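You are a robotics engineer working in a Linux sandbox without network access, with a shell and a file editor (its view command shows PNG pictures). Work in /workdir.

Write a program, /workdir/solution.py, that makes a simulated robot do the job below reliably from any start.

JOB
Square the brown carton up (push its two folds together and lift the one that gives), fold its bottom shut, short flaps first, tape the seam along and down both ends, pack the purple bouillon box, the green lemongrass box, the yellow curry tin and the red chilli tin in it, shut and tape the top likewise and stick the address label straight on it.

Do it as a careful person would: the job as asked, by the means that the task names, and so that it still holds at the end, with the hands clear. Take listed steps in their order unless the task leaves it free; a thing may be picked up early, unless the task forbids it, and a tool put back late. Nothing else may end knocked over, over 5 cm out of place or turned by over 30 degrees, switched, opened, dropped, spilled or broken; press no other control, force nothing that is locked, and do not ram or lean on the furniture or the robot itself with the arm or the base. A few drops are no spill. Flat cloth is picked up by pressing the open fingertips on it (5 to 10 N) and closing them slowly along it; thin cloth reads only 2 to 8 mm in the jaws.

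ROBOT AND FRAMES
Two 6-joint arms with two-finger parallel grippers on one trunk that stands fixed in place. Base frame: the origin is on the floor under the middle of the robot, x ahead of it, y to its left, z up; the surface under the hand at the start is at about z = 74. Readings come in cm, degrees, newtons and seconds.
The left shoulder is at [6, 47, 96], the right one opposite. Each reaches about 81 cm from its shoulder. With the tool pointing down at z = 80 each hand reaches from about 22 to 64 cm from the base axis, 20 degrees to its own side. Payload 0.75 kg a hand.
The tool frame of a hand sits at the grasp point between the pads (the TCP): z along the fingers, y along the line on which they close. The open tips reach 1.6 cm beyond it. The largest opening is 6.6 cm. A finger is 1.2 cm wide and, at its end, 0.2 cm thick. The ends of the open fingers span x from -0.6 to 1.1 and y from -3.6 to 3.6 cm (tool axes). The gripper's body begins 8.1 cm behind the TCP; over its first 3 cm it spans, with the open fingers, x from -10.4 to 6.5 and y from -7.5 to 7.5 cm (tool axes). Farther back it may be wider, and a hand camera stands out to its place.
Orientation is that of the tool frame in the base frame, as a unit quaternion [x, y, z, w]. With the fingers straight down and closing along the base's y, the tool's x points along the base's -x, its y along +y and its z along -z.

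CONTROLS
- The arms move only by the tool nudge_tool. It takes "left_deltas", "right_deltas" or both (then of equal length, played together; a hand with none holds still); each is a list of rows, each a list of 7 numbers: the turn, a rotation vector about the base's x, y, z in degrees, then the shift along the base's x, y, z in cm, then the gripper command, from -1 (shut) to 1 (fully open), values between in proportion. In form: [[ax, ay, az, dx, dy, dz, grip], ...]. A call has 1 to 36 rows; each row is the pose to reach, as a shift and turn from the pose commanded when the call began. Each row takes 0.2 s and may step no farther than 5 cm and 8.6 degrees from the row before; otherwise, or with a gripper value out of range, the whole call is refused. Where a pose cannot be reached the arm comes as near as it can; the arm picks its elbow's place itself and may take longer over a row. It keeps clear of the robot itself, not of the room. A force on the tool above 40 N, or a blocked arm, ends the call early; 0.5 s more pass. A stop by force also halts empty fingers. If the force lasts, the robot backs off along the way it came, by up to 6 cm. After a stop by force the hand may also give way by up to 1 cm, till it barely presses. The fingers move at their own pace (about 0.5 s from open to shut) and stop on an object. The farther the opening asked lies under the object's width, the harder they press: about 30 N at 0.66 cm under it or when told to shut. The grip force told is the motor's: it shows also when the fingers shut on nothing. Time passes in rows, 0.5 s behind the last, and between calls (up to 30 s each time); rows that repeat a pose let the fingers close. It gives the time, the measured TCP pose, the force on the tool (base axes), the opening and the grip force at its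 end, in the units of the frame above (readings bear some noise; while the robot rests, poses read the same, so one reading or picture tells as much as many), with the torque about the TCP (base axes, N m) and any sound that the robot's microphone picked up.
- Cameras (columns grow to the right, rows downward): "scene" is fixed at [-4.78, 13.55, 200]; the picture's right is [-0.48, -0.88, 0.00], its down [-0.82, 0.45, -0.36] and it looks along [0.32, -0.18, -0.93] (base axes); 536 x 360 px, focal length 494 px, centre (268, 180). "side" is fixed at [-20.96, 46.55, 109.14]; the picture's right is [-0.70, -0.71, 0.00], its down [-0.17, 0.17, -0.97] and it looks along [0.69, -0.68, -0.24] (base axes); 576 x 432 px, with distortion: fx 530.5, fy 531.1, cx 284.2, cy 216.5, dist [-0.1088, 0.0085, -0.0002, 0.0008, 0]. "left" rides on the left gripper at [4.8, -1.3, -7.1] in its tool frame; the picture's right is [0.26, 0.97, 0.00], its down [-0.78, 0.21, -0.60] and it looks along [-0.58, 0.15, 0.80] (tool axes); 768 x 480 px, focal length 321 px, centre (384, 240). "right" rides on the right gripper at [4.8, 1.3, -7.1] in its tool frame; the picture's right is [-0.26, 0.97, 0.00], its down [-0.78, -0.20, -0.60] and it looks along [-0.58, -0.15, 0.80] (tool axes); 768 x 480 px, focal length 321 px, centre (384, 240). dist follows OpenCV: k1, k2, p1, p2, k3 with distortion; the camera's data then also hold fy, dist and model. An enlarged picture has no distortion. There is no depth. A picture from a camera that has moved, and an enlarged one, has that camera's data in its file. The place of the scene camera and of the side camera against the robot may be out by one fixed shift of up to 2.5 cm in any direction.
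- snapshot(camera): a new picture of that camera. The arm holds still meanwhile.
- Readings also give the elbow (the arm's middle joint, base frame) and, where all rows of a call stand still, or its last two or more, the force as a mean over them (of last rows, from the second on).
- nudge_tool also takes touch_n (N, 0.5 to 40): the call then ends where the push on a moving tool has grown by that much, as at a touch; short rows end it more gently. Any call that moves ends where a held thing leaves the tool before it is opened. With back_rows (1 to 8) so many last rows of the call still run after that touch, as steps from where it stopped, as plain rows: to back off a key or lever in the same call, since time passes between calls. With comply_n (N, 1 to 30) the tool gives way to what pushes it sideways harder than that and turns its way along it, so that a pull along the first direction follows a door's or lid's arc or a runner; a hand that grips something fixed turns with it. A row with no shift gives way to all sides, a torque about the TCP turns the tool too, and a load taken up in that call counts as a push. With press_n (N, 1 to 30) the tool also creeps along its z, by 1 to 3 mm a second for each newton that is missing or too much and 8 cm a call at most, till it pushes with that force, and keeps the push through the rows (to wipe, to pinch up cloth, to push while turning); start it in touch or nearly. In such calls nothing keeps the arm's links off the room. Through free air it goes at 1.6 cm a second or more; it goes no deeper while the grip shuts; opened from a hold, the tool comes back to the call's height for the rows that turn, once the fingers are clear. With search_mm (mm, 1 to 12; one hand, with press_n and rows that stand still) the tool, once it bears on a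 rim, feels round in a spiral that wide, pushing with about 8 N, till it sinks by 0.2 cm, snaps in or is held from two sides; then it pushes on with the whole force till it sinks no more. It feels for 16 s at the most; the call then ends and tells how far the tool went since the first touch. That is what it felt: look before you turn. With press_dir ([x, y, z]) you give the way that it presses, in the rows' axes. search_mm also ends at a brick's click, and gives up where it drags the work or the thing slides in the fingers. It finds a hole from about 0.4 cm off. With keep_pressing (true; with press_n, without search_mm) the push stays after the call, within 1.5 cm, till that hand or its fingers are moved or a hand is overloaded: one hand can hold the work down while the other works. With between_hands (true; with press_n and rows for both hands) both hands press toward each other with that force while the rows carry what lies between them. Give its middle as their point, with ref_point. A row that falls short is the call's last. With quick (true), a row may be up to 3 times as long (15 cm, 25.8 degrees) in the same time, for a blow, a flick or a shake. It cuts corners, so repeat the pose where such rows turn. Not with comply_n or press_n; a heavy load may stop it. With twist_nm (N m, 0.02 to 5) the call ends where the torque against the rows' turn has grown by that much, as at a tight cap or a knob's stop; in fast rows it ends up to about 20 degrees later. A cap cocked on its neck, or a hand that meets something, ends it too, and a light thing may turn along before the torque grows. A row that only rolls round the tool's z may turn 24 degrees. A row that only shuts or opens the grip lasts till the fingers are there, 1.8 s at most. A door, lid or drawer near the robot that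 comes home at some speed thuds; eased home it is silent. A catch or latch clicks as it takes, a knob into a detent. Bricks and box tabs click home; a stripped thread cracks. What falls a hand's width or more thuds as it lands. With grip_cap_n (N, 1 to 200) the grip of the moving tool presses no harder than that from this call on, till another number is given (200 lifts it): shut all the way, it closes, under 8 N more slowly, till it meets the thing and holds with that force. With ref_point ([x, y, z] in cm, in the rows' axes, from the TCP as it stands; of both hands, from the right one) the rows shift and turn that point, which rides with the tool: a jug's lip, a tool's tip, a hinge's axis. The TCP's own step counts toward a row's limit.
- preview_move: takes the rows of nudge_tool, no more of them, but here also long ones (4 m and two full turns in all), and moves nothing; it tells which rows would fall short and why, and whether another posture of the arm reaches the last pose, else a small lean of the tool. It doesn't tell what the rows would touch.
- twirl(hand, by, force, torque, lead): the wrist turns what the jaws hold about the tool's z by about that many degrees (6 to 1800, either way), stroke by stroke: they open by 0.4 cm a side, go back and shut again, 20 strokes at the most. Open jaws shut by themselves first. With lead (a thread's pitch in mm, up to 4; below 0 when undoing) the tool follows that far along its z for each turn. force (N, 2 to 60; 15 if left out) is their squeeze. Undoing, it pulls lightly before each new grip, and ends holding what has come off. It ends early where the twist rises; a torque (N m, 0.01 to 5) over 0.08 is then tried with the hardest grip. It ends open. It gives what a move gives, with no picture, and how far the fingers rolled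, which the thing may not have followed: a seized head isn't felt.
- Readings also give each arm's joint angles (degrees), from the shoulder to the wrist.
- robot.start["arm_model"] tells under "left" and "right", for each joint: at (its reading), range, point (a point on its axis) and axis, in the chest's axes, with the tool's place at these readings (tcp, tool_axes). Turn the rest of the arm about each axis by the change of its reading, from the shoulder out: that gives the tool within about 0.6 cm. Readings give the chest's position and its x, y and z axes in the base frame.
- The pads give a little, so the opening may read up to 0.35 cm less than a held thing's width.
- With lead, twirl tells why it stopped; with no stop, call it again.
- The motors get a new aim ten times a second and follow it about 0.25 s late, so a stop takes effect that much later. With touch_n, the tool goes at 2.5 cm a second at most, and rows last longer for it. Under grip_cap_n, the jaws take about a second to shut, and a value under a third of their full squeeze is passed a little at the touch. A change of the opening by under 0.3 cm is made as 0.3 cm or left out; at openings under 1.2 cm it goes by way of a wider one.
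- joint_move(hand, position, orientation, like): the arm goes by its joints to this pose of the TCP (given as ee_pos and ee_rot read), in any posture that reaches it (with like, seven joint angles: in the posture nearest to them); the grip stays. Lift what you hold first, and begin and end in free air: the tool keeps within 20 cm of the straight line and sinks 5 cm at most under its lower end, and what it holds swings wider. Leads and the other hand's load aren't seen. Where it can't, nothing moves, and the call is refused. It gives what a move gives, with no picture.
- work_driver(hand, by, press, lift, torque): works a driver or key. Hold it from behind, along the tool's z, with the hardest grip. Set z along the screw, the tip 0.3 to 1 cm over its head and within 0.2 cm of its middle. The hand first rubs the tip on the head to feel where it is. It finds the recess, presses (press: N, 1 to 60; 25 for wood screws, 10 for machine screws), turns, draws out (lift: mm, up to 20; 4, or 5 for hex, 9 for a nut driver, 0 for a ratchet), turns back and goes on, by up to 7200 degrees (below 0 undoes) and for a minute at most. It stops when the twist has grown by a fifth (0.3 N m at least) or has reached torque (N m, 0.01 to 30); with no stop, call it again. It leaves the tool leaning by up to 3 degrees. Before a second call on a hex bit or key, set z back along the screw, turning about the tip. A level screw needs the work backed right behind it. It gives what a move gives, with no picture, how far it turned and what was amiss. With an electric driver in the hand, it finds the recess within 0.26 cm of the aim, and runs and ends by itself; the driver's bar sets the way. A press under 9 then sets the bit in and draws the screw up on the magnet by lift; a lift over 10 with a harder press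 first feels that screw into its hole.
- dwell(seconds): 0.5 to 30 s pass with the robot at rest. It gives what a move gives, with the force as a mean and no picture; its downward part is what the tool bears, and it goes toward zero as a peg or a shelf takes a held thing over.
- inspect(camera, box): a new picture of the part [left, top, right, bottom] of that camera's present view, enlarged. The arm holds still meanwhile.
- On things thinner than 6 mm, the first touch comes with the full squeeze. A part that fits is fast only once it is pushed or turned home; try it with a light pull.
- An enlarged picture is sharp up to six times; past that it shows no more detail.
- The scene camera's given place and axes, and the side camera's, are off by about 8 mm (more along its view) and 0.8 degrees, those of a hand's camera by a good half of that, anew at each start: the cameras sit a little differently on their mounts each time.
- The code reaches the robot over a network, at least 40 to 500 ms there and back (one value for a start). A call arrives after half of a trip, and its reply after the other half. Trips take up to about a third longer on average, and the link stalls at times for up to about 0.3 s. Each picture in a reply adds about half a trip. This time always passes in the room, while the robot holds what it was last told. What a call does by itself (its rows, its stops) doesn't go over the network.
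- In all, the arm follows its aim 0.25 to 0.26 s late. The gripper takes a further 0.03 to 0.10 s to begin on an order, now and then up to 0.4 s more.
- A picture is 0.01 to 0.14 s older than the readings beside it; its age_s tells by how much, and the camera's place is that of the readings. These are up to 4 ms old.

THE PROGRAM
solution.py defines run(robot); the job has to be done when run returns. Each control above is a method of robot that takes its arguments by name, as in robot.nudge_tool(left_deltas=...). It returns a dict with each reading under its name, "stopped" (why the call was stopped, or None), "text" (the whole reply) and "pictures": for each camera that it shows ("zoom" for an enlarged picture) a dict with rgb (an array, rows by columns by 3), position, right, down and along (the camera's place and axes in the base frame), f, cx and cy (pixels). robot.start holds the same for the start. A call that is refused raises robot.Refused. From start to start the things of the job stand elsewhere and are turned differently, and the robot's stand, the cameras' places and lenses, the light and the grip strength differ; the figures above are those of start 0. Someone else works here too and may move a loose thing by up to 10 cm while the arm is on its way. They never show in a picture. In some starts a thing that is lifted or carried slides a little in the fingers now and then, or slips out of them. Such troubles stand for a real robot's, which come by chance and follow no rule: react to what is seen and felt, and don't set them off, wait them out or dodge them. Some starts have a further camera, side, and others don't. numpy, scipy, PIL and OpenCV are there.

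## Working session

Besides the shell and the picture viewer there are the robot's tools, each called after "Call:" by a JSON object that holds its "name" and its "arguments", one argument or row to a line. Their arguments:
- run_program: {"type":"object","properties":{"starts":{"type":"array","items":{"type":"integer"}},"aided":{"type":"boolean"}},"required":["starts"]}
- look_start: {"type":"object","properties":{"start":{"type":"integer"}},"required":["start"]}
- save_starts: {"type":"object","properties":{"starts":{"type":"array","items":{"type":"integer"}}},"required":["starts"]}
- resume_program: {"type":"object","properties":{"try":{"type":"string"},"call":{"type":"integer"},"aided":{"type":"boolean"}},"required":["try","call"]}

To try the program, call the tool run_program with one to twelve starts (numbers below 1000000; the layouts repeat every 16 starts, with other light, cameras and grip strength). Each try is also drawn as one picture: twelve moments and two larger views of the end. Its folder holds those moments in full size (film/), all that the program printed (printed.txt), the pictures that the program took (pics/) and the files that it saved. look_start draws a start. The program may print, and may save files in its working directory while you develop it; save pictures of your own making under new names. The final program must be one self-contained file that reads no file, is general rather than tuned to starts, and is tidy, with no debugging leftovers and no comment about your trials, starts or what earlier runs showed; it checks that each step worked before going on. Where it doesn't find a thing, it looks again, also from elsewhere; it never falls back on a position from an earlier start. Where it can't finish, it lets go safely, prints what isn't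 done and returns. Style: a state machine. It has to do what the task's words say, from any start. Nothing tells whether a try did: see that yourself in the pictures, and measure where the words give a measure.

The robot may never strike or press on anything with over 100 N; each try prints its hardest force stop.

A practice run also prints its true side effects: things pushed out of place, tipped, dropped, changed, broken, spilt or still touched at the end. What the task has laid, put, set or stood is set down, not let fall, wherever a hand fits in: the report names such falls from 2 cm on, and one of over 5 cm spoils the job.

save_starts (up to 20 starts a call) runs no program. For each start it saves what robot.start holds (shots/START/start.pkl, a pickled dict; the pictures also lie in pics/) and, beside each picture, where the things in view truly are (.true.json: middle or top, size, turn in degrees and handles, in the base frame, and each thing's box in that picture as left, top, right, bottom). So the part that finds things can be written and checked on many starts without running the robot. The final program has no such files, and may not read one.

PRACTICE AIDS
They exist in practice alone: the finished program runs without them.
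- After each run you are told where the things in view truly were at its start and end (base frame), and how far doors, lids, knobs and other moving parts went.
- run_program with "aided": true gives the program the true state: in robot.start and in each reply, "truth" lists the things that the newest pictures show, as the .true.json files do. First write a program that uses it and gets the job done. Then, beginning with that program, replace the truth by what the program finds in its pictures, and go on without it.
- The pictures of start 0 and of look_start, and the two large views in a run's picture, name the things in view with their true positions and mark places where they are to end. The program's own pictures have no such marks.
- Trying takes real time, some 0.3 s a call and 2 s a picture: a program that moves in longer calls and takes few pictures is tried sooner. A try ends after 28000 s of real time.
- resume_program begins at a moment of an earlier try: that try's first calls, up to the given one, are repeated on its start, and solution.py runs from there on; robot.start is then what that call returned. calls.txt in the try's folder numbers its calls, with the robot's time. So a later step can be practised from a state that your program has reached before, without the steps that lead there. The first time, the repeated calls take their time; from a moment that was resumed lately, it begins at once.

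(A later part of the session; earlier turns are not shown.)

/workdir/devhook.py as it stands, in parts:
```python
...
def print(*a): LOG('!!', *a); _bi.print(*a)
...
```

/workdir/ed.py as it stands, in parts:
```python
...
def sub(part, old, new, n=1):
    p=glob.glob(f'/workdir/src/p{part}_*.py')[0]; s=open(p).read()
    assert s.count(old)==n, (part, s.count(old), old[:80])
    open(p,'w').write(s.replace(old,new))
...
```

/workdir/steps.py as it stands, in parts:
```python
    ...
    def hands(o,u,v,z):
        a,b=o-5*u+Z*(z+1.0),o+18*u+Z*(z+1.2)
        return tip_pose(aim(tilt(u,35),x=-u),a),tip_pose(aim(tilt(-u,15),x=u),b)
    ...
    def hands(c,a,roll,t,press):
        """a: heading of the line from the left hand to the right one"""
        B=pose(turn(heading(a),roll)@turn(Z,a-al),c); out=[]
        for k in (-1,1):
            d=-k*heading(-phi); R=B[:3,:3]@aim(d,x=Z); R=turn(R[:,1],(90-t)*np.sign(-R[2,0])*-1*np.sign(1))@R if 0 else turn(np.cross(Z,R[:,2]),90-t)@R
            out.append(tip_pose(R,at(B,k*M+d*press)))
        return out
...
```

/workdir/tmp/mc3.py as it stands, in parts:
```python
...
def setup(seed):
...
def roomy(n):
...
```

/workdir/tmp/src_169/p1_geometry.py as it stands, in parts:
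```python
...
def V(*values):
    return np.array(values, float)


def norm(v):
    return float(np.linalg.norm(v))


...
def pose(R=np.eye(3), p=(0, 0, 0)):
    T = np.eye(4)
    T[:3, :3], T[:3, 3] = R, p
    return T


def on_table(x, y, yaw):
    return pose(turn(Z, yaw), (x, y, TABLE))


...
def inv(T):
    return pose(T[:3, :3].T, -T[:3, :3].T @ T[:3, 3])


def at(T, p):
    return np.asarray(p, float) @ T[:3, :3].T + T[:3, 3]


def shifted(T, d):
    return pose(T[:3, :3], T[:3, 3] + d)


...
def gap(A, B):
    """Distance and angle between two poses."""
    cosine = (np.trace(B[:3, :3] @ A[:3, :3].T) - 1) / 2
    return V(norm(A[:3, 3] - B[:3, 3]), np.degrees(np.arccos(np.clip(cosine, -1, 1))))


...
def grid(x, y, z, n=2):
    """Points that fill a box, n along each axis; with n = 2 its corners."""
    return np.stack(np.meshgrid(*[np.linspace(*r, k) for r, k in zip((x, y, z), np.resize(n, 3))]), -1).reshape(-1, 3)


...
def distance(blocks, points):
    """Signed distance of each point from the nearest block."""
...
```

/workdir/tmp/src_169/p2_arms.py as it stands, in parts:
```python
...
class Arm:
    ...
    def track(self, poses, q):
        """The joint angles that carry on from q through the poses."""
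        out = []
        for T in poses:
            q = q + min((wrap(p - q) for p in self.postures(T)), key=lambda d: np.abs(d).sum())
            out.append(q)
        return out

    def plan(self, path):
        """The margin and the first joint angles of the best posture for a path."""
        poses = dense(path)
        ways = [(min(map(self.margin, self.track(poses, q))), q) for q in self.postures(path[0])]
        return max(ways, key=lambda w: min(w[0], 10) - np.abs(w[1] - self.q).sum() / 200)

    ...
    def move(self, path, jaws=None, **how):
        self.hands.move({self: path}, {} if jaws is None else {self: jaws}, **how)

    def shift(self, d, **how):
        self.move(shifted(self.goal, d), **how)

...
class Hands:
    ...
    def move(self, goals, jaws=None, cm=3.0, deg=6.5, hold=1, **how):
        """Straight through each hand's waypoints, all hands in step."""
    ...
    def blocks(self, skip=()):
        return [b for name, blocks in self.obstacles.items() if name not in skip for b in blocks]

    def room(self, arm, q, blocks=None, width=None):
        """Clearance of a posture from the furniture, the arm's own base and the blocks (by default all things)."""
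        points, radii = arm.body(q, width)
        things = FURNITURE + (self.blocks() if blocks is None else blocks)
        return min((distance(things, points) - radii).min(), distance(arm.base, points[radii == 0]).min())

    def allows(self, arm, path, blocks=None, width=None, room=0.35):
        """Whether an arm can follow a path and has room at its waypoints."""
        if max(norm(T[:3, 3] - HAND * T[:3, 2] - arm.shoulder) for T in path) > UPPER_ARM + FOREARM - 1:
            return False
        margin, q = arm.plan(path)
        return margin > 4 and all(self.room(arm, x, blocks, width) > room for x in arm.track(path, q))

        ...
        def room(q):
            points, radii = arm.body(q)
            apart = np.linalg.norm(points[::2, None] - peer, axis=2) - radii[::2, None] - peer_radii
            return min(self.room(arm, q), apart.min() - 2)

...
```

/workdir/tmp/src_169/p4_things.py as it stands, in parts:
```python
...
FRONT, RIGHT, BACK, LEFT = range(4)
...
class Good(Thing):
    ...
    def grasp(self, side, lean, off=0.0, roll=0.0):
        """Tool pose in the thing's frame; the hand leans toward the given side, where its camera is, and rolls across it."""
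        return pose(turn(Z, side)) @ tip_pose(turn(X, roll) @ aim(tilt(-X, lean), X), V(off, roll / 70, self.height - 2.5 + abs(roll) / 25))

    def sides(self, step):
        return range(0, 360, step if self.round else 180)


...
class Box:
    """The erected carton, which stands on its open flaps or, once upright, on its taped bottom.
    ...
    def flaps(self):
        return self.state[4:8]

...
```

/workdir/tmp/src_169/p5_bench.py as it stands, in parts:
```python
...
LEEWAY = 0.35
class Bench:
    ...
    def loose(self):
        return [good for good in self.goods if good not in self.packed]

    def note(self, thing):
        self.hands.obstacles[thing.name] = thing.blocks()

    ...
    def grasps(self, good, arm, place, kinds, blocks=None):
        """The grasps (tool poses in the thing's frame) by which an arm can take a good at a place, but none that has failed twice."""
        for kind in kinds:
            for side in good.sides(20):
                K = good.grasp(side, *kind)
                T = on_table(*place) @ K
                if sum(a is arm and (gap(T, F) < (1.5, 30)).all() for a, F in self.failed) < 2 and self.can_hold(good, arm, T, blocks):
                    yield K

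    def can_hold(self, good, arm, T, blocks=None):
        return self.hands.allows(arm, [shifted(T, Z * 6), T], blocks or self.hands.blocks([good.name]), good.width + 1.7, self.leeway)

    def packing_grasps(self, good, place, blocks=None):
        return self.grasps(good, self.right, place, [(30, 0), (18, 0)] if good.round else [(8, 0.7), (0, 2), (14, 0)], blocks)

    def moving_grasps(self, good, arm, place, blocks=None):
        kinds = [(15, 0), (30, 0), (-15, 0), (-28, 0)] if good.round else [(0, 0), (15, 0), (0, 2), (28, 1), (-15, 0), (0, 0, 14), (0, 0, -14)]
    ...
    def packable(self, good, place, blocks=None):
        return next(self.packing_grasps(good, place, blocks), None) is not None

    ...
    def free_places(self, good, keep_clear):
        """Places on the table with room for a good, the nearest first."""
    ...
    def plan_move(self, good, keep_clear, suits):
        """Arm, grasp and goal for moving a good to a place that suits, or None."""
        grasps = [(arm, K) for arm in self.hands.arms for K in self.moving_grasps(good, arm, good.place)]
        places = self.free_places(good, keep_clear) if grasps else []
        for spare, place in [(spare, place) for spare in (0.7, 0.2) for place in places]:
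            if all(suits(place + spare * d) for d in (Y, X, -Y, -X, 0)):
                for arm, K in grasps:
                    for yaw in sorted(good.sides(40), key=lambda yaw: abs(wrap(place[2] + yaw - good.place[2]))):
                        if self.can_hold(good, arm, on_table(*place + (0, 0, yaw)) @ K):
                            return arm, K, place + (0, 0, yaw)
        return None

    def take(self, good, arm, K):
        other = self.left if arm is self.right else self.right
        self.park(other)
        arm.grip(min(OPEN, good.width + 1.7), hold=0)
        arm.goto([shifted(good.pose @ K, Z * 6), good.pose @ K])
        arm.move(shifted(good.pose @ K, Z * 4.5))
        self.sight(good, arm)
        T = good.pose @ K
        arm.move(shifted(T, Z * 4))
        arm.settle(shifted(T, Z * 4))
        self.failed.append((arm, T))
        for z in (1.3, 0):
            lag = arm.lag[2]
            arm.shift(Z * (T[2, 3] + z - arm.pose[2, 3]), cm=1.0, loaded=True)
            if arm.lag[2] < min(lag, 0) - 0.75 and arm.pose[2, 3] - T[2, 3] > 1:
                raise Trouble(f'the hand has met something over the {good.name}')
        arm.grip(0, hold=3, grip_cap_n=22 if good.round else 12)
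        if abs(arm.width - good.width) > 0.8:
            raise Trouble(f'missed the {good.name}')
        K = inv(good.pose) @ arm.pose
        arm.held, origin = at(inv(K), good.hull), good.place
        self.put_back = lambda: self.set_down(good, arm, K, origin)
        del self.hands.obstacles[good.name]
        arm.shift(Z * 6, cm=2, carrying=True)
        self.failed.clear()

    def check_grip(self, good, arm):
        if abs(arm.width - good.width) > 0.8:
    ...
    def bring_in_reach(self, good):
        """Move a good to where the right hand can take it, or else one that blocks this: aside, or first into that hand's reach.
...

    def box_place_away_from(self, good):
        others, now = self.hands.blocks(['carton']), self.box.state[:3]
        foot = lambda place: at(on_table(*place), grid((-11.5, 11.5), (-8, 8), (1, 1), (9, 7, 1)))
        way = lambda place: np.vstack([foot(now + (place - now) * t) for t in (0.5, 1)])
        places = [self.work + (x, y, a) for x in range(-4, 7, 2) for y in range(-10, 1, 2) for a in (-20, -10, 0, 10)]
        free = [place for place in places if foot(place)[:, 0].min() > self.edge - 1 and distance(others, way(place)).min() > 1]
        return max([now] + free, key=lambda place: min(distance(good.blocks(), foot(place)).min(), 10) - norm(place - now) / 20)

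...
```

```bash
cd /workdir; cat tmp/mc3.py; echo ------; cat tmp/mc4.py; nproc; cat build.py; cat devhook.py
```

```text
"""a good is moved while packing: python3 tmp/mc3.py first last  (pickles the stuck cases)"""
import sys; sys.path.insert(0,'/workdir')
import lib; from lib import *
import dry as D
LAY=D.LAY
def setup(seed):
    rng=np.random.default_rng(seed); n=seed%16; rb=D.Mock(n); L=LAY[n]; J=rb.job=Job(rb); ev=[]
    J.flat.place=(V(*D.FLAT[n]) if n in D.FLAT else np.array(L['brown carton'],float))
    J.gun.place=V(*D.GUN[n]) if n in D.GUN else np.array(L['gun?'],float); p=L['address label']+(0,0,90); p[2]=(p[2]+90)%180-90; J.label.place=p
    for g in J.goods: g.place=np.array(L[g.name],float)
    for t in J.goods+[J.flat,J.gun,J.label]: J.note(t)
    J.edge=min(t.points[:,0].min() for t in J.goods+[J.flat]); J.border=min(22,max(g.points[:,1].max() for g in J.goods)+2.5); J.work=V(np.clip(J.edge+11.5,40,41),-14.5,-46)
    for a in J.hands.arms: a.reading=PARKED.copy()
    J.park=lambda *a: None; J.locate=lambda *a: None
    return J,rng,ev
def roomy(n):
    f=f'/workdir/tmp/room{n}.pkl'
    if not os.path.exists(f):
        J,rng,ev=setup(n)
        def moved(g,arm,K,p): g.place=p.copy(); J.note(g)
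        J.move_good=moved
        class Drag(Exception): pass
        def grip(*a,**k): raise Drag
        J.right.grip=grip; sp=J.scoop_place
        def scoop(): r=sp(); J.target=r[0]; return r
        J.scoop_place=scoop
        for k in range(22):
            try:
                if J.make_room()=='stand_up': break
            except Drag: J.flat.place=J.target.copy(); J.note(J.flat)
        pickle.dump([g.place for g in J.goods],open(f,'wb'))
    return pickle.load(open(f,'rb'))
def case(seed):
    J,rng,ev=setup(seed); t0=time.time(); ok=True
    for g,p in zip(J.goods,roomy(seed%16)): g.place=p+rng.normal(0,(.3,.3,2)); J.note(g)
    J.box=Box(J.work+rng.normal(0,(.5,.5,1.5)),90,True); J.box.flaps[[FRONT,BACK]]=-24.5; J.note(J.box)
    victim=[J.goods[rng.integers(4)]]
    def jog(g):
        if victim!=[g]: return False
        victim.clear(); bl=J.hands.blocks([g.name,'carton'])+J.box.blocks()[:1]
        for _ in range(300):
            p=g.place+np.r_[heading(rng.uniform(0,360))[:2]*rng.uniform(4,10),0]; h=at(on_table(*p),g.hull[g.hull[:,2]==0]+Z)
            if distance(bl,h).min()>1.0 and h[:,0].min()>J.edge-1 and h[:,1].max()<J.border+3 and h[:,0].max()<64:
                g.place=p; J.note(g); ev.append(f'JOG{g.name[:3]}{p.round().astype(int)}'); return True
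    def moved(g,arm,K,p):
        if not jog(g): ev.append(f'{g.name[:3]}{arm.side[0].upper()}>{p[:2].round().astype(int)}'); g.place=p+rng.normal(0,(.25,.25,1)); J.note(g)
    J.move_good=moved
    def slide(goal): ev.append(f'BOX{(goal-J.work).round().astype(int)}'); J.box.state[:3]=goal+rng.normal(0,(.5,.5,1.5)); J.note(J.box)
    J.slide_box=slide
    effort=0
    while J.loose:
        g=J.loose[0]; effort+=1
        if effort>22: ok=False; ev.append('STUCK '+str([g.place.round().astype(int).tolist() for g in J.loose])); break
        try:
            if J.packable(g,g.place):
                if not jog(g): J.packed.append(g); del J.hands.obstacles[g.name]; ev.append('+'+g.name[:3]); effort=0
            else: J.bring_in_reach(g)
        except Trouble as e: ev.append('!'); effort+=3 if J.leeway else 8
    case.job=J
    return ok,f'{seed} L{seed%16} cpu {time.time()-t0:.0f} '+' '.join(ev)
if __name__=='__main__':
    from multiprocessing import Pool
    Pool(2).map(roomy,range(16)); R=[]
    seeds=eval(sys.argv[1])
    for ok,line in Pool(2).imap(case,seeds):
        R.append(ok)
        if not ok or 'BOX' in line or len(seeds)<40: print(line[:260],flush=True)
    print(sum(R),'of',len(R),'failed',[s for s,r in zip(seeds,R) if not r])
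------
"""share of jogged goods for which no hand has a grasp (other goods ignored)"""
import sys; sys.path[:0]=['/workdir','/workdir/tmp']
from mc3 import *
def one(seed):
    J,rng,ev=setup(seed); J.leeway=0.0
    early=[g for g,p in zip(J.goods,roomy(seed%16)) if norm(g.place[:2]-p[:2])>1]
    k=rng.integers(4+len(early))
    if k<4:
        for g,p in zip(J.goods,roomy(seed%16)): g.place=p.copy(); J.note(g)
        J.box=Box(J.work,90,True); J.box.flaps[[FRONT,BACK]]=-24.5; J.note(J.box); g=J.goods[k]
        bl=J.hands.blocks([g.name,'carton'])+J.box.blocks()[:1]
    else: g=early[k-4]; bl=J.hands.blocks([g.name])
    for _ in range(300):
        p=g.place+np.r_[heading(rng.uniform(0,360))[:2]*rng.uniform(5,10),0]; h=at(on_table(*p),g.hull[g.hull[:,2]==0]+Z)
        if distance(bl,h).min()>1.0 and h[:,0].min()>J.edge-1 and h[:,1].max()<36 and h[:,0].max()<66: break
    else: return None
    fixed=J.gun.blocks()+J.label.blocks()
    ok=any(next(J.moving_grasps(g,a,p,fixed),None) is not None for a in J.hands.arms)
    return ok,f'{seed} L{seed%16} {k<4} {g.name[:6]} {p.round()} reach {min(norm(p[:2]-(6,47)),norm(p[:2]-(6,-47))):.1f} label {J.label.place.round()} gap {distance(fixed,h).min():.1f}'
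if __name__=='__main__':
    from multiprocessing import Pool
    Pool(2).map(roomy,range(16))
    R=[r for r in Pool(2).map(one,range(800)) if r]
    for ok,l in R:
        if not ok: print(l)
    print(sum(ok for ok,l in R),len(R))
2
"""python3 build.py [final | key=value ...]"""
import sys,glob,re
src=''.join(open(f).read() for f in sorted(glob.glob('/workdir/src/p*.py')))
if sys.argv[1:]!=['final']:
    DEV={}
    for a in sys.argv[1:]:
        k,v=a.split('=',1)
        try: DEV[k]=eval(v) if k!='fix' else v
        except (NameError,SyntaxError): DEV[k]=v
    job=src[src.index('class Job(Bench)'):]
    states=sorted(n for n in set(re.findall(r"'(\w+)'",job)) if f'    def {n}(self):' in job)
    extra=open(f'/workdir/tmp/{DEV["x"]}.py').read()+'\nJob.experiment=experiment\n' if 'x' in DEV else ''
    if extra: states.append('experiment'); DEV['then']='experiment'
    src+='\n'+extra+f'\n\nDEV = {DEV!r}\nDEV_STATES = {states!r}\n'+open('/workdir/devhook.py').read()
    print(DEV,len(states),'states')
compile(src,'solution.py','exec'); open('/workdir/solution.py','w').write(src)
import runpy,os; os.chdir('/workdir/tmp'); runpy.run_path('/workdir/solution.py')


# ---- development hook (not part of the final program)
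import sys as _sys, os as _os, pickle as _pk, glob as _glob, re as _re, traceback as _tb, time as _time, builtins as _bi
np.set_printoptions(precision=1, suppress=True, linewidth=220)
_log = open('log.txt', 'w', buffering=1)
def LOG(*a): _bi.print(*a, file=_log)
def print(*a): LOG('!!', *a); _bi.print(*a)
def _where():
    f, out = _sys._getframe(1), []
    while f:
        s = f.f_locals.get('self')
        if isinstance(s, Bench) and f.f_code.co_name not in ('run', 'g', '<lambda>', '<listcomp>', '<dictcomp>', '<genexpr>'): out.append(f'{f.f_code.co_name}:{f.f_lineno}')
        f = f.f_back
    return '<'.join(out[:1] + out[1:][-1:])
def _drawn(view, solids, colour):
    im = np.ascontiguousarray(view.rgb[..., ::-1]); S = view.local(np.array(solids))
    for uv, W in view.outlines(S).values(): cv2.polylines(im, [np.round(np.clip(uv, -1e5, 1e5) * 8).astype(np.int32)], True, (255, 200, 0), 1, cv2.LINE_AA, 3)
    r = view.rim(S)
    if r:
        st = np.maximum(r[4], .9); f, g, h = find_edges(view.tint(colour), view.hidden(colour), r[2], r[3] * st[:, None], 5); hit = g & (np.abs(f * st / r[4]) < 3)
        for p, a, b in zip(r[2], hit, h):
            if a or not b: cv2.circle(im, tuple(np.round(p).astype(int).tolist()), 2, (0, 255, 0) if a else (0, 0, 255), -1)
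    return im
class _Tap:
    def __init__(s, robot): s.robot, s.start, s.Refused, s.n, s.job, s.truth, s.move, s.t, s.fits = robot, robot.start, robot.Refused, 0, None, {}, None, 0, 0
    def __getattr__(s, name):
        def call(**k):
            s.n += 1
            try: r = getattr(s.robot, name)(**k)
            except s.Refused as e: LOG(s.n, _where(), name, 'REFUSED', str(e)[:200]); s.n -= 1; raise
            s.t = r.get('time_s', s.t)
            if 'right_moment' in r: s.last = r
            if 'truth' in r: s.truth = {t['name']: t for t in r['truth']}
            line = f"{s.n} {s.t:.0f}s {_where()} {name[:5]}"
            if name in ('nudge_tool', 'joint_move', 'dwell'):
                s.move = s.n, r['time_s'], r['right_ee_pos']
                for a in s.job.hands.arms:
                    if a.side + '_deltas' in k or k.get('hand') == a.side:
                        a.read(r)
                        line += f" {a.side[0].upper()}{len(k.get(a.side + '_deltas', []))} tip{a.tip} " + (f"lag{a.lag} a{gap(a.goal, a.pose)[1]:.0f} F{a.force.round()} w{a.width:.2f}" + (f" M{(s.job.box.pose[:3, :3].T @ a.moment).round()}" if ('tape' in _where() or 'exper' in _where()) and a.side == 'right' else '') if name != 'joint_move' else f'q{a.q.round()}')
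                text = r['text']; extra = _re.findall(r'(?:heard|sound)[^\n]*', text) + [l for l in text.split('\n') if 'short' in l]
                line += ''.join(' | ' + x[:200] for x in extra) + (f" STOP {r['stopped']}" if r['stopped'] else '')
            else: line += ' ' + k.get('camera', '')
            LOG(_re.sub(r'\[ +', '[', _re.sub(r' +', ' ', line)).replace('. ', ' ').replace('.]', ']'))
            if name == 'nudge_tool' and _where().split('<')[-1].split(':')[0] in DEV.get('probe', ()):
                cv2.imwrite(f'f{s.n:03d}_probe.jpg', s.inspect(camera='scene', box=[160, 70, 428, 250])['pictures']['zoom']['rgb'][..., ::-1]); LOG('      ' + _true_box() + ''.join(_roller(v) for n, v in s.truth.items() if n == 'red tape gun' and 'tape' in _where()))
                if DEV.get('gunpics') and 'right_deltas' in k and 'red tape gun' in s.truth:
                    j, tr = s.job, dict(s.truth); v = j.eyes.hand(j.right)
                    _pk.dump(dict(png=cv2.imencode('.png', v.rgb)[1], f=v.f, centre=v.centre, camera=v.camera, white=j.eyes.white['right'], tool=j.right.pose, grip=j.gun_grip, B=_tap.B, box=j.box.pose @ pose(p=Z * j.box.top), gun=tr['red tape gun'], w=j.right.width, where=_where()), open(f'gun_{s.n:03d}.pkl', 'wb'))
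            return r
        return call
_lead = Arm.lead
def _lead2(self, path):
    qs = np.array(self.track([self.goal] + path, self.q)) - self.offset
    if qs[:, 2].min() < 24 or (qs > LIMITS[:, 1]).any() or (qs < LIMITS[:, 0]).any(): LOG('    LIMIT', self.side, _where(), qs.min(0).round(), qs.max(0).round())
    return _lead(self, path)
Arm.lead = _lead2
def _roller(v):
    j, t = _tap.job, _tap.truth; B = j.box.pose @ pose(p=Z * j.box.top)
    out = f" read{at(inv(B), at(j.right.pose @ inv(j.gun_grip), ROLLER))} G{_tap.last.get('right_grip_force')}"
    if 'brown carton' in t and 'brown carton back wall' in t:
        a, b = V(*t['brown carton']['centre']), V(*t['brown carton back wall']['centre']); m = (a + b) / 2
        yaw = t['brown carton']['yaw']; yaw += 180 * (abs(wrap(yaw - j.box.state[2])) > 90)
        _tap.B = pose(turn(Z, yaw), V(m[0], m[1], TABLE + j.box.top))
    else: _tap.B = B
    if not v.get('handles'): out += f" centre{at(inv(_tap.B), v['centre'])} model{at(inv(B), at(j.right.pose @ inv(j.gun_grip), 0 * X))}"
    if v.get('handles'):
        c, h = at(inv(_tap.B), v['centre']), at(inv(_tap.B), v['handles'][0]); d = unit(c - h); n = unit(np.cross(d, np.cross(-Y, d)))
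        x = turn(n, -np.degrees(np.arctan2(1.8, 9.35))) @ d
        G = inv(B) @ j.right.pose @ inv(j.gun_grip)
        out += f" true{c + x * ROLLER[0] + np.cross(n, x) * ROLLER[1]} lean {np.degrees(np.arctan2(x[0], -x[2])):.0f} read {np.degrees(np.arctan2(G[0, 0], -G[2, 0])):.0f}"
    return out
def _true_box():
    t = _tap.truth
    if 'brown carton' not in t: return ''
    c = t['brown carton']; out = f"truth front{V(*c['centre'])} yaw {c['yaw']} tilt {c['tilt']}"
    if 'brown carton back wall' in t: out += f" mid{(V(*c['centre']) + t['brown carton back wall']['centre']) / 2}"
    return out + ' ' + ' '.join(n.split()[2][0] + f"{v['now']:.0f}" for n, v in sorted(t.items()) if n.startswith('brown carton ') and 'now' in v and ('top' if _tap.job.box and _tap.job.box.upright else 'bottom') in n) + ''.join(f" sq{v['now']:.0f}" for n, v in t.items() if n == 'brown carton left wall')
_fit = Fit.__init__
def _fit2(self, views, colour, model, *a, **k):
    _fit(self, views, colour, model, *a, **k); _tap.fits += 1; tag = f'{_tap.n:03d}_{_tap.fits:03d}'
    if len(self.x) == 5 and self.share < 0.7: return
    line = f'    fit {tag} {colour} share {self.share:.2f} n {self.count}'
    if len(self.x) < 20:
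        line += f' x{self.x} sd {np.sqrt(np.trace(self.cov[:2, :2])):.2f}'
        T = _tap.truth
        if colour == 'tape': S = model(self.x); line += f' roll {S[0].mean(0)} roller {S[1].mean(0)}'
        if colour == 'card': line += '\n      ' + _true_box()
        for n, v in T.items():
            if colour != 'card' and (n.startswith(colour) and 'gun' not in n or colour in ('red', 'tape') and n == 'red tape gun' or colour == 'paper' and 'label' in n) and 'centre' in v: line += f" | {n.split()[-1]} {v['centre']} {v.get('yaw')} t{v.get('tilt')}"
    LOG(_re.sub(r'\[ +', '[', _re.sub(r'(?<=\S) +', ' ', line)))
    if len(self.x) < 20 or self.share < 0.8:
        for i, v in enumerate(views): cv2.imwrite(f'f{tag}_{i}.jpg', _drawn(v, model(self.x), colour), [cv2.IMWRITE_JPEG_QUALITY, 80])
Fit.__init__ = _fit2
_bfit = Box.fit
def _bfit2(self, views, *a, **k):
    before = self.state.copy(); r = _bfit(self, views, *a, **k)
    if _tap.truth:
        _pk.dump(dict(where=_where(), before=before, state=self.state, upright=self.upright, ok=r, truth=_tap.truth, q=[a.q for a in _tap.job.hands.arms], w=[a.width for a in _tap.job.hands.arms],
                  views=[dict(png=cv2.imencode('.png', v.rgb)[1], f=v.f, centre=v.centre, camera=v.camera, name=v.arm.side if v.arm else 'scene', white=_tap.job.eyes.white[v.arm.side if v.arm else 'scene']) for v in views]), open(f'box_{_tap.n:03d}.pkl', 'wb'))
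    return r
Box.fit = _bfit2
_cov = coverage
def coverage(view, points, aside):
    r = _cov(view, points, aside); im = np.ascontiguousarray(view.rgb[..., ::-1]); LOG('    coverage', r)
    for p in view.pixel(points): cv2.circle(im, tuple(np.round(np.clip(p, -1e4, 1e4)).astype(int).tolist()), 1, (255, 0, 0), -1)
    cv2.imwrite(f'f{_tap.n:03d}_cov.jpg', im); return r
class _P(_pk.Pickler):
    def persistent_id(s, o): return 'robot' if o is _tap else o.__name__ if isinstance(o, type) and globals().get(o.__name__) is o else None
class _U(_pk.Unpickler):
    def persistent_load(s, p): return _tap if p == 'robot' else globals()[p]
class _Stop(Exception): pass
def _state(name, f):
    def g(self):
        LOG(f'== {name} at call {_tap.move and _tap.move[0]} t {_tap.t:.0f} cpu {_time.process_time():.0f}')
        if _tap.move:
            with open(f'job_{_tap.move[1]:.1f}_{name}.pkl', 'wb') as h:
                _pk.dump((_tap.move, name), h); o = self.eyes.overview; keep = dict(o.__dict__)
                for k in ('rgb', 'light', 'hue', 'chroma', 'dark'): o.__dict__.pop(k, None)
                _P(h).dump(self); o.__dict__.update(keep)
        if name == DEV.get('stop') or (name, self.done) == DEV.get('stop'): raise _Stop
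        try: return f(self)
        except Trouble:
            LOG('   ', ' '.join(f'{x.name}:{x.lineno}' for x in _tb.extract_tb(_sys.exc_info()[2])[1:])); self.troubled = getattr(self, 'troubled', 0) + 1
            for cam in ('scene', 'left', 'right') if DEV.get('shots', 1) else ():
                cv2.imwrite(f'f{_tap.n + 1:03d}_trouble_{cam}.jpg', (self.eyes.scene(grid((25, 60), (-35, 5), (80, 80))) if cam == 'scene' else self.eyes.hand(getattr(self, cam))).rgb[..., ::-1])
            LOG('      ' + _true_box())
            if self.troubled > DEV.get('troubles', 99): LOG('!!', name, _sys.exc_info()[1]); _bi.print(name, _sys.exc_info()[1]); raise _Stop
            raise
    return g
for _n in DEV_STATES: setattr(Job, _n, _state(_n, getattr(Job, _n)))
def run(robot):
    global _tap
    _tap = _Tap(robot); t = robot.start['time_s']; state = 'survey'
    if t > 0:
        hits = []
        for p in sorted(_glob.glob(f'/workdir/runs/{DEV["src"]}*/job_*.pkl'), key=lambda p: -_os.path.getmtime(p)):
            move, name = _pk.load(open(p, 'rb'))
            if move[0] == DEV['call'] and DEV.get('state', name) == name: hits.append(p)
        h = open(hits[-1], 'rb'); _tap.move, state = _pk.load(h); job = _U(h).load(); _tap.n = _tap.move[0]; job.troubled = 0; LOG('resumed', hits[-1], np.subtract(_tap.move[2], robot.start['right_ee_pos']))
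        for a in job.hands.arms: a.read(robot.start)
        state = DEV.get('then', state); exec(DEV.get('fix', ''), globals(), dict(job=job))
    else: job = Job(_tap)
    _tap.job = job
    try: job.run(state)
    except _Stop: LOG('stopped')
    except Exception: LOG(_tb.format_exc()); _bi.print(_tb.format_exc()[-400:])
    LOG(f'end t {_tap.t:.0f} cpu {_time.process_time():.0f}')
```

```bash
cd /workdir; sed -n '113,292p' src/p6_job.py; ls runs/169_start194/pics | tail -60 | grep png | tr '\n' ' '; tail -5 runs/169_start194/calls.txt
```

```text
    def scoop_pose(T, v, z):
        return T @ tip_pose(aim(tilt(Y, SCOOP_TILT), X), V(PINCH_U, v, z), 3.5)

    @staticmethod
    def raising(T, table, *stages):
        """Tool poses under the carton's near edge, by its angle, by how far its far edge has slid on and by the opening."""
        return [T @ pose(aim(tilt(Y, min(SCOOP_TILT, 92 - BENT - a)), X), V(PINCH_U, 12.7 + slid, table + 0.5) - TUBE * V(0, cosd(a), -sind(a)))
                @ pose(p=(0, -width / 2, SCOOP_DEPTH - TIP)) for a, slid, width in stages]

    def scoop_path(self, T):
        return [self.scoop_pose(T, -13.8, z) for z in (8, 0)] + self.raising(T, 0, (5, 0, OPEN), (45, 1, 0), (90, -13, 0))

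    def holding_down(self, T, blocks):
        """The left hand's way down onto the flat carton, as near to the right hand as it reaches, or None."""
        for x, y in ((3, -2), (1, -3), (-1, -4), (-3, -4)):
            p = at(T, (x, y, 1.2))
            for lean in (25, 35, 44):
                path = [tip_pose(aim(tilt((p - self.left.shoulder) * (1, 1, 0), lean), -Z), p + Z * z) for z in (7, 0)]
                if self.hands.allows(self.left, path, blocks, OPEN):
                    return path
        return None

    def sweep(self, place):
        """Places that the flat carton passes on its way to a new one. It turns with the hand only while it slides,
        so a turn on the spot goes by a detour toward the robot."""
        start, end = (T @ pose(p=7.5 * X) for T in (self.flat.pose, on_table(*place)))
        cm, degrees = gap(start, end)
        detour = -4 * X * (cm < 4 and degrees > 2)
        return [place_of(shifted(blend(start, end, t), detour * (1 - abs(2 * t - 1))) @ pose(p=-7.5 * X)) for t in np.linspace(0, 1, 5)]

    def in_the_way(self, blocks):
        return [good for good in self.goods if distance(blocks, at(good.pose, good.hull)).min() < 0.4]

    def scoop_place(self):
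        """The nearest place of the flat carton at which the right hand has room to scoop it up, and the room that this takes.
        A short slide is inexact, so after the first slide goods are moved rather than the carton."""
        rim = grid(*self.flat.extents[0][:2], (1, 1), 9)[::9]
        fixed, now = self.gun.blocks() + self.label.blocks(), at(self.flat.pose, rim)
        low, high = np.minimum(now.min(0), (0, -49, 0)), np.maximum(now.max(0), (63, 20, 99))
        room = min(0.8, distance(fixed, now).min() - 0.05)
        moves = [(np.hypot(x, y) + 0.3 * abs(a), x, y, a) for x in np.arange(-9, 18, 1.5) for y in np.arange(-12, 13, 1.5) for a in range(-24, 41, 4)]
        best = None
        for cost, x, y, a in sorted(moves):
            if best and cost > best[0]:
                break
            middle = at(self.flat.pose, 7.5 * X) + (x, y, 0)
            place = place_of(pose(turn(Z, self.flat.place[2] + a), middle) @ pose(p=-7.5 * X))
            T, spare = on_table(*place), 0.9 * (cost > 0)
            start = self.scoop_pose(T, -13.8, 0)
            hand = at(start, self.right.shapes[-1])
            if min(start[0, 3] - self.edge + 1.5, distance(FURNITURE[1:], hand).min() + 0.3, distance(fixed, hand).min() - 0.5) < spare:
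                continue
            hold = self.right.plan(self.scoop_path(T))[0] > 5 + spare * 3 and self.holding_down(shifted(T, V(1, -1, 0) * (0.4 + 0.6 * spare)), fixed)
            if not hold:
                continue
            way = self.sweep(place)
            swept = np.vstack([at(on_table(*p), rim) for p in way])
            if distance(fixed, swept).min() > room and (swept >= low - 0.1).all() and (swept <= high + 0.1).all():
                blocks = [b for p in way[1:] if cost > 0 for b in self.flat.blocks(p)]
                blocks += [block(T, (2, 22), (-28, -12), (0, 5)), block(hold[1], (-3, 8), (-4, 4), (-12, -6))]
                cost += (1 if self.slid else 7) * len(self.in_the_way(blocks))
                if not best or cost < best[0]:
                    best = cost, place, blocks
        if not best:
            raise Trouble('no room to pick the carton up')
        return best[1:]

    def make_room(self):
        """Clear the goods from where the carton is worked on, and draw it to where it can be picked up."""
        self.park(self.left, self.right)
        self.locate([self.flat] + self.goods, self.hands.arms)
        place, needed = self.scoop_place()
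        needed += [block(on_table(*self.work), (-15, 15), (-15, 15), (0, 18), 15)]
        blocking = self.in_the_way(needed) or [good for good in self.goods if not self.gettable(good, good.place)]
        if blocking:
            if not any(self.move_aside(good, needed) for good in blocking):
                self.no_plan('no free place for the goods')
            return 'make_room'
        if norm(place - self.flat.place) < 0.1:
            return 'stand_up'
        arm, old, self.slid = self.right, self.flat.place, True
        away = bearing(at(self.flat.pose, 7.5 * X) - arm.shoulder) - old[2]
        K = tip_pose(aim(tilt(heading(away), 15), -heading(away)), V(7.5, 0, 1.0))
        arm.grip(OPEN, hold=0)
        arm.goto([shifted(self.flat.pose @ K, Z * 6), on_table(*place) @ K])
        self.sight(self.flat, arm)
        arm.move(shifted(self.flat.pose @ K, Z * 1.0))
        arm.feel(-Z, 3)
        sink = arm.goal[2, 3] - (self.flat.pose @ K)[2, 3] - 0.3
        arm.move([shifted(on_table(*p) @ K, Z * sink) for p in self.sweep(place)], cm=1, deg=3, loaded=True)
        arm.shift(Z * 7, loaded=True)
        self.park(arm)
        self.locate([self.flat], self.hands.arms)
        if norm(self.flat.place - place) > 0.7 * norm(old - place) + 0.7:
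            raise Trouble('the carton did not follow the hand')
        return 'make_room'

    def stand_up(self):
        """While the left hand holds the carton down, slide a finger under its back flap; raise it on its far edge and grip it."""
        left, arm = self.hands.arms
        self.hands.move({}, {left: OPEN, arm: OPEN}, hold=0)
        arm.goto(self.scoop_path(self.flat.pose))
        self.sight(self.flat, arm)
        hold = self.holding_down(self.flat.pose, self.hands.blocks(['carton']))
        if not hold:
            raise Trouble('no place to hold the carton down')
        left.goto(hold)
        left.move(shifted(hold[1], Z * 0.8), cm=2)
        left.feel(-Z, 3.5)
        press = -Z * 2.3 + unit((left.shoulder - left.tip) * (1, 1, 0)) * 1.3
        left.shift(press, cm=0.8, loaded=True)
        self.sight(self.flat, arm)
        arm.move(self.scoop_pose(self.flat.pose, -13.8, 0.8), cm=2)
        table = at(arm.feel(-Z, 3), (0, 3.5, TIP))[2] - TABLE
        eased = max(0.25, arm.lag[2] + arm.force[2] / 32)
        scoop = lambda *steps: [self.scoop_pose(T, v, table + z) for v, z in steps]
        for farther in (0, 0.4, 0.8):
            T = self.flat.pose @ pose(p=Y * farther)
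            arm.move(scoop((-14.2, 4.5)) * (farther > 0) + scoop((-13.8 - farther, eased), (-11.8, eased + 0.05)), cm=0.35, loaded=True)
            arm.move(scoop((-11.5, 1.8), (-10.7, 4.5)), cm=0.4, hold=10, loaded=True)
            if -arm.force[2] > FLAP_LOAD:
                break
        arm.move(scoop((-11.3, 1.0), (-10.3, 0.7)), cm=0.7, loaded=True)
        if arm.lag @ T[:3, 1] > 0.9 or arm.force[2] > 14:
            raise Trouble('the finger did not get under the flap')
        left.move([shifted(left.goal, -1.3 * press), shifted(left.goal, Z * 10 - press)], cm=1.5, loaded=True)
        self.park(left)
        stages = [(a, a / 45, np.interp(a, (10, 33, 37), (OPEN, 1.3, 0))) for a in np.linspace(6, 39, 18)]
        stages += stages[-1:] * 3
        arm.play(self.raising(T, table, *stages), [width for *_, width in stages], loaded=True)
        if not 0.06 < arm.width < 0.55:
            raise Trouble('the back flap is not between the fingers')
        rise = self.raising(T, table, (55, -2, 0), (70, -7, 0), (90, -13, 0))
        arm.move([shifted(R, Z * z) for R, z in zip(rise, (1, 2.5, 2.5))], cm=2, loaded=True, carrying=True)
        arm.shift(Z * (TABLE + TUBE - 1.5 - arm.tip[2]), cm=0.7, loaded=True)
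        arm.grip(1.4)
        arm.shift(-Z * 2.3, cm=0.6, loaded=True)
        arm.grip(0, hold=2)
        if arm.width < 0.06:
            raise Trouble('missed the flap')
        self.depth = TABLE + TUBE - arm.tip[2]
        del self.hands.obstacles['carton']
        return 'square'

    def square(self):
        """With the carton in the air, push its left fold round until the creases stay square; then set it down."""
        left, right = self.hands.arms
        tip_level = TABLE + TUBE - self.depth
        back = pose(turn(Z, -45), (40.3, -13, TABLE + 7))
        held = lambda T, lean=BENT: T @ tip_pose(aim(tilt(-Y, lean), X), V(0, (FLAP - self.depth) * sind(lean), tip_level - TABLE))
        right.move([shifted(blend(right.goal, held(back), 0.15), Z * 5), held(back)], carrying=True)
        self.hands.obstacles['carton'] = [block(back, (-25, 14), (-1.5, 1.5), (0, TUBE))]

        def post(angle, off=0.0):
            along, out = -heading(angle), heading(angle + 90)
            pointing = -60 + 0.45 * (wrap(bearing(-out) - 45) + 60)
            return tip_pose(aim(heading(pointing), -Z), at(back, -9 * X + 11 * along + (0.4 + off) * out + Z * (TUBE - 9)))
        left.grip(0, hold=0)
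        left.goto([shifted(post(0, 8), Z * 6), post(0, 6)] + [post(a) for a in range(0, 140, 20)])
        left.move([post(0, 6), post(0, 1)])
        self.box, first = Box((0, 0, -45), 88, False), 0
        for _ in range(3):
            left.move([post(a) for a in np.linspace(first, 152, 12)], cm=2, hold=5, loaded=True)
            left.move([post(a) for a in np.linspace(152, 85, 6)[1:]] + [post(80, 3)], loaded=True)
            first = 80
        left.move(post(80, 8))
        down = on_table(*self.work) @ pose(p=(-2, 6.8, 0))
        self.hands.move({left: shifted(left.goal, V(-3, 14, 4)), right: held(down, BENT / 2)}, cm=1.5, loaded=True)
        right.grip(4)
        right.move(down @ tip_pose(aim(tilt(Y, 20), X), Z * (TUBE + 3)), loaded=True)
        self.box = Box(self.work, 88, False)
        self.note(self.box)
        self.park(left, right)
        self.see_box()
        if abs(self.box.state[3] - 90) > 9:
            raise Trouble('the carton is not square')
        self.done = 1
        return 'short_flaps'

    # Folding
491_scene.png 492_zoom.png 493_zoom.png 497_left.png 498_zoom.png 503_zoom.png 504_zoom.png 505_scene.png 506_zoom.png 507_zoom.png 510_zoom.png 511_zoom.png 512_scene.png 513_zoom.png 514_zoom.png 517_zoom.png 518_zoom.png 519_scene.png 520_zoom.png 521_zoom.png 524_zoom.png 525_zoom.png 526_scene.png 527_zoom.png 528_zoom.png 531_zoom.png 532_zoom.png 533_scene.png 534_zoom.png 535_zoom.png 489 753.1 s inspect
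490 754.9 s nudge_tool
491 756.1 s nudge_tool
492 757.4 s nudge_tool
493 758.6 s nudge_tool
```

```bash
cd /workdir; cat > tmp/c194.py <<'E'
import sys; sys.path[:0]=['/workdir','/workdir/tmp']
from mc3 import *
def make():
    J,rng,ev=setup(194)
    J.box=Box(V(40.4,-13.8,-46),90,True); J.box.flaps[[FRONT,BACK]]=-24.5; J.note(J.box)
    for g in J.goods[:2]: J.packed.append(g); del J.hands.obstacles[g.name]
    J.goods[2].place=V(48.3,6.1,0); J.goods[3].place=V(46.4,19.6,0); J.label.place=V(55.1,8.5,6)
    for t in J.goods[2:]+[J.label]: J.note(t)
    return J
if __name__=='__main__':
    J=make(); g=J.goods[2]; print(J.label.place,J.gun.place,J.edge,J.work)
    for name,bl in (('label',J.label.blocks()),('carton',J.box.blocks()),('all',J.hands.blocks([g.name]))):
        print(name)
        for lean in (15,30,37,42,48):
            row=[]
            for side in range(0,360,20):
                T=g.pose@g.grasp(side,lean); best=-9
                for arm in J.hands.arms:
                    path=[shifted(T,Z*6),T]
                    if J.hands.allows(arm,path,[],6.9,-9):
                        m,q=arm.plan(path); best=max(best,min(J.hands.room(arm,x,bl,6.9) for x in arm.track(path,q)))
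                row.append(best)
            print(lean,' '.join(f'{s}:{b:.1f}' for s,b in zip(range(0,360,20),row) if b>-9))
    print(J.box_place_away_from(g)-J.work)
E
PYTHONPATH=.:$PYTHONPATH python3 tmp/c194.py
sed -e 's/distance(bl,h).min()>1.0/distance(bl,h).min()>0.5/' tmp/mc3.py > tmp/mc5.py; time PYTHONPATH=.:$PYTHONPATH timeout 500 python3 tmp/mc5.py "list(range(200,360))"
```

```text
[55.1  8.5  6. ] [ 45.33 -46.33 -12.  ] 22.11573620585018 [ 40.  -14.5 -46. ]
label
15 60:-2.4 80:-2.4 100:-1.5 120:-1.3 140:-0.8 160:-0.8 180:-0.3 200:0.8 220:-0.1
30 60:-3.1 80:-2.6 100:-1.8 120:-1.1 140:-0.8 160:-0.7 180:0.2 200:0.9 220:0.2 240:-0.4
37 60:-3.3 80:-2.7 100:-1.4 120:-0.8 160:-0.4 180:0.2 200:0.9 220:0.2 240:-0.2 260:-1.2
42 60:-3.3 80:-3.2 100:-1.5 120:-0.9 160:-0.2 180:0.2 200:0.9 220:0.2 240:-0.1 260:-1.1
48 80:-3.1 100:-1.6 120:-0.9 160:-0.3 180:0.3 200:0.9 220:0.3 260:-0.9
carton
15 60:1.0 80:1.2 100:1.2 120:1.2 140:0.9 160:0.1 180:0.2 200:-0.4 220:-0.4
30 60:1.0 80:1.0 100:1.0 120:1.0 140:0.9 160:0.3 180:-0.8 200:-1.8 220:-3.4 240:-3.3
37 60:1.0 80:1.0 100:1.0 120:1.0 160:0.2 180:-0.7 200:-1.6 220:-4.7 240:-5.1 260:-3.7
42 60:0.9 80:0.9 100:0.9 120:0.9 160:0.2 180:-1.1 200:-1.4 220:-4.4 240:-4.4 260:-4.2
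48 80:0.9 100:0.9 120:0.9 160:0.0 180:-0.8 200:-1.6 220:-5.1 260:-4.8
all
15 60:-2.4 80:-2.4 100:-1.5 120:-1.3 140:-0.8 160:-0.8 180:-0.3 200:-0.4 220:-0.4
30 60:-3.1 80:-2.6 100:-1.8 120:-1.1 140:-0.8 160:-0.7 180:-0.8 200:-1.8 220:-3.4 240:-3.3
37 60:-3.3 80:-2.7 100:-1.4 120:-0.8 160:-0.4 180:-0.7 200:-1.6 220:-4.7 240:-5.1 260:-3.7
42 60:-3.3 80:-3.2 100:-1.5 120:-0.9 160:-0.2 180:-1.1 200:-1.4 220:-4.4 240:-4.4 260:-4.2
48 80:-3.1 100:-1.6 120:-0.9 160:-0.3 180:-0.8 200:-1.6 220:-5.1 260:-4.8
[-2.  0.  0.]
205 L13 cpu 35 greL>[48 16] JOGpur[ 50   1 154] BOX[ 2 -8  0] purL>[47  0] +pur greL>[41  6] +gre +yel redL>[51  4] +red
208 L0 cpu 6 purL>[27  4] +pur greL>[29 12] +gre JOGyel[ 44   2 280] BOX[-4 -6  0] +yel +red
215 L7 cpu 1 JOGpur[ 27  -4 195] BOX[ 6 -8  0] +pur +gre +yel redL>[44 10] +red
240 L0 cpu 6 JOGpur[29 -4 65] BOX[ 6 -8  0] +pur greL>[29 12] +gre +yel +red
real	8m20.011s
user	0m0.511s
sys	0m0.048s
```

```bash
cd /workdir; cat ed.py; python3 - <<'E'
from ed import *
sub(5,'''        """The grasps (tool poses in the thing's frame) by which an arm can take a good at a place, but none that has failed twice."""
        for kind in kinds:
            for side in good.sides(20):
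                K = good.grasp(side, *kind)
                T = on_table(*place) @ K
                if sum(a is arm and (gap(T, F) < (1.5, 30)).all() for a, F in self.failed) < 2 and self.can_hold(good, arm, T, blocks):
                    yield K
''','''        """The grasps (tool poses in the thing's frame) by which an arm can take a good at a place, but none that has failed twice."""
        out = self.way_out(good, place)
        for kind in kinds:
            for side in good.sides(20):
                K = good.grasp(side, *kind)
                T = on_table(*place) @ K
                failures = sum(a is arm and (gap(T, F) < (1.5, 30)).all() for a, F in self.failed)
                if failures < 2 and all(self.can_hold(good, arm, S, blocks) for S in [T] + [shifted(T, out)] * (norm(out) > 0)):
                    yield K

    def way_out(self, good, place):
        """The level shift that draws a good from under the label's sticky end, so that it can be lifted."""
        end, inward = at(self.label.pose, grid((-5.7, -3.4), (-3.8, 3.8), (1, 1), (3, 9, 1))), self.label.pose[:3, 0]
        return -inward * next((cm for cm in range(8) if distance(good.blocks(place), end + inward * cm).min() > 0.4), 0)
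''')
sub(5,'''        places = self.free_places(good, keep_clear) if grasps else []
        for spare, place in [(spare, place) for spare in (0.7, 0.2) for place in places]:
            if all(suits(''','''        places = self.free_places(good, keep_clear) if grasps else []
        for spare, place in [(spare, place) for spare in (0.7, 0.2) for place in places]:
            if not self.way_out(good, place).any() and all(suits(''')
sub(5,'''        K = inv(good.pose) @ arm.pose
        arm.held, origin = at(inv(K), good.hull), good.place
''','''        K, out = inv(good.pose) @ arm.pose, self.way_out(good, good.place)
        arm.held, origin = at(inv(K), good.hull), good.place + out
''')
sub(5,'''        del self.hands.obstacles[good.name]
        arm.shift(Z * 6, cm=2, carrying=True)
''','''        del self.hands.obstacles[good.name]
        if out.any():
            arm.move([shifted(arm.goal, Z * 0.7 + d) for d in (0, out)], cm=1, loaded=True, carrying=True)
        arm.shift(Z * 6, cm=2, carrying=True)
''')
sub(5,'''    def box_place_away_from(self, good):
        others, now = self.hands.blocks(['carton']), self.box.state[:3]
''','''    def box_place_away_from(self, good):
        others, now, enough = self.hands.blocks(['carton']), self.box.state[:3], 10 if self.leeway == LEEWAY else 16
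''')
sub(5,'''foot(place)).min(), 10) - norm(place - now) / 20)''','''foot(place)).min(), enough) - norm(place - now) / 20)''')
E
cat > tmp/c194b.py <<'E'
import sys; sys.path[:0]=['/workdir','/workdir/tmp']
from c194 import *
for n in range(16):
    J,rng,ev=setup(n); print(n,[round(norm(J.way_out(g,g.place))) for g in J.goods],[round(norm(J.way_out(g,p))) for g,p in zip(J.goods,roomy(n))],end=' | ')
print()
def solve(pl):
    J=make(); ev=[]; t0=time.time(); J.goods[2].place=V(*pl,0); J.note(J.goods[2])
    def moved(g,arm,K,p): ev.append(f'{g.name[:3]}{arm.side[0].upper()}>{p[:2].round().astype(int)} out{norm(J.way_out(g,g.place)):.0f} lean{np.degrees(np.arccos(-K[2,2])):.0f}'); g.place=p; J.note(g)
    J.move_good=moved
    def slide(goal): ev.append(f'BOX{(goal-J.work).round().astype(int)}'); J.box.state[:3]=goal; J.note(J.box)
    J.slide_box=slide; effort=0
    while J.loose:
        g=J.loose[0]; effort+=1
        if effort>22: ev.append('STUCK'); break
        try:
            if J.packable(g,g.place): J.packed.append(g); del J.hands.obstacles[g.name]; ev.append('+'+g.name[:3]); effort=0
            else: J.bring_in_reach(g)
        except Trouble as e: ev.append('!'); effort+=3 if J.leeway else 8
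    return f'{pl} cpu {time.time()-t0:.0f} '+' '.join(ev)
from multiprocessing import Pool
for l in Pool(2).imap(solve,[(48.3,6.1),(48.8,6),(48.5,8),(48.2,11),(48,13),(49,3),(47.5,8),(50,0),(55,-.8),(54,17.5),(49,15.5),(46,5)]): print(l,flush=True)
E
time PYTHONPATH=.:$PYTHONPATH timeout 400 python3 tmp/c194b.py
```

```text
"""from ed import *: sub(part, old, new)"""
import glob
def sub(part, old, new, n=1):
    p=glob.glob(f'/workdir/src/p{part}_*.py')[0]; s=open(p).read()
    assert s.count(old)==n, (part, s.count(old), old[:80])
    open(p,'w').write(s.replace(old,new))
def between(part, a, b, new):
    """replace from the start of a up to (not including) b"""
    p=glob.glob(f'/workdir/src/p{part}_*.py')[0]; s=open(p).read()
    assert s.count(a)==1,(s.count(a),a); i=s.index(a); j=s.index(b,i+1)
    open(p,'w').write(s[:i]+new+s[j:])
0 [0, 0, 0, 0] [0, 0, 0, 0] | 1 [0, 0, 0, 0] [0, 0, 0, 0] | 2 [0, 0, 0, 0] [0, 0, 0, 0] | 3 [1, 0, 0, 0] [1, 0, 0, 0] | 4 [0, 0, 0, 0] [0, 0, 0, 0] | 5 [0, 0, 0, 0] [0, 0, 0, 0] | 6 [0, 0, 0, 0] [0, 0, 0, 0] | 7 [0, 0, 0, 0] [0, 0, 0, 0] | 8 [0, 0, 0, 0] [0, 0, 0, 0] | 9 [0, 0, 0, 0] [0, 0, 0, 0] | 10 [0, 0, 0, 0] [0, 0, 0, 0] | 11 [0, 0, 0, 0] [0, 0, 0, 0] | 12 [0, 0, 0, 0] [0, 0, 0, 0] | 13 [0, 0, 0, 0] [0, 0, 0, 0] | 14 [0, 0, 0, 0] [0, 0, 0, 0] | 15 [0, 0, 0, 0] [0, 0, 0, 0] | 
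(48.3, 6.1) cpu 1 ! BOX[-4 -6  0] +yel redL>[41 12] out0 lean15 +red
(48.8, 6) cpu 1 ! BOX[-4 -6  0] +yel redL>[41 12] out0 lean15 +red
(48.5, 8) cpu 1 ! BOX[-4 -4  0] ! ! STUCK
(48.2, 11) cpu 1 yelL>[40 12] out3 lean15 +yel redL>[40 12] out0 lean15 +red
(48, 13) cpu 2 redL>[59 20] out0 lean15 yelL>[40 12] out2 lean15 +yel redL>[40 12] out0 lean15 +red
(49, 3) cpu 2 BOX[-2 -2  0] ! BOX[-4 -8  0] +yel redL>[41 12] out0 lean15 +red
(47.5, 8) cpu 2 ! BOX[-4 -4  0] yelL>[46  8] out2 lean15 +yel redL>[41 12] out0 lean15 +red
(50, 0) cpu 1 BOX[-4 -2  0] +yel redL>[40 12] out0 lean15 +red
(55, -0.8) cpu 1 ! BOX[-4 -6  0] +yel redL>[41 12] out0 lean15 +red
(54, 17.5) cpu 1 yelL>[40 12] out0 lean15 +yel redL>[40 12] out0 lean15 +red
(49, 15.5) cpu 1 yelL>[40 12] out0 lean15 +yel redL>[40 12] out0 lean15 +red
(46, 5) cpu 2 BOX[-2 -2  0] yelL>[43  9] out0 lean15 +yel redL>[41 12] out0 lean15 +red
real	0m10.426s
user	0m18.571s
sys	0m0.207s
```

```bash
cd /workdir; python3 build.py troubles=14
```

```text
{'troubles': 14} 20 states
```

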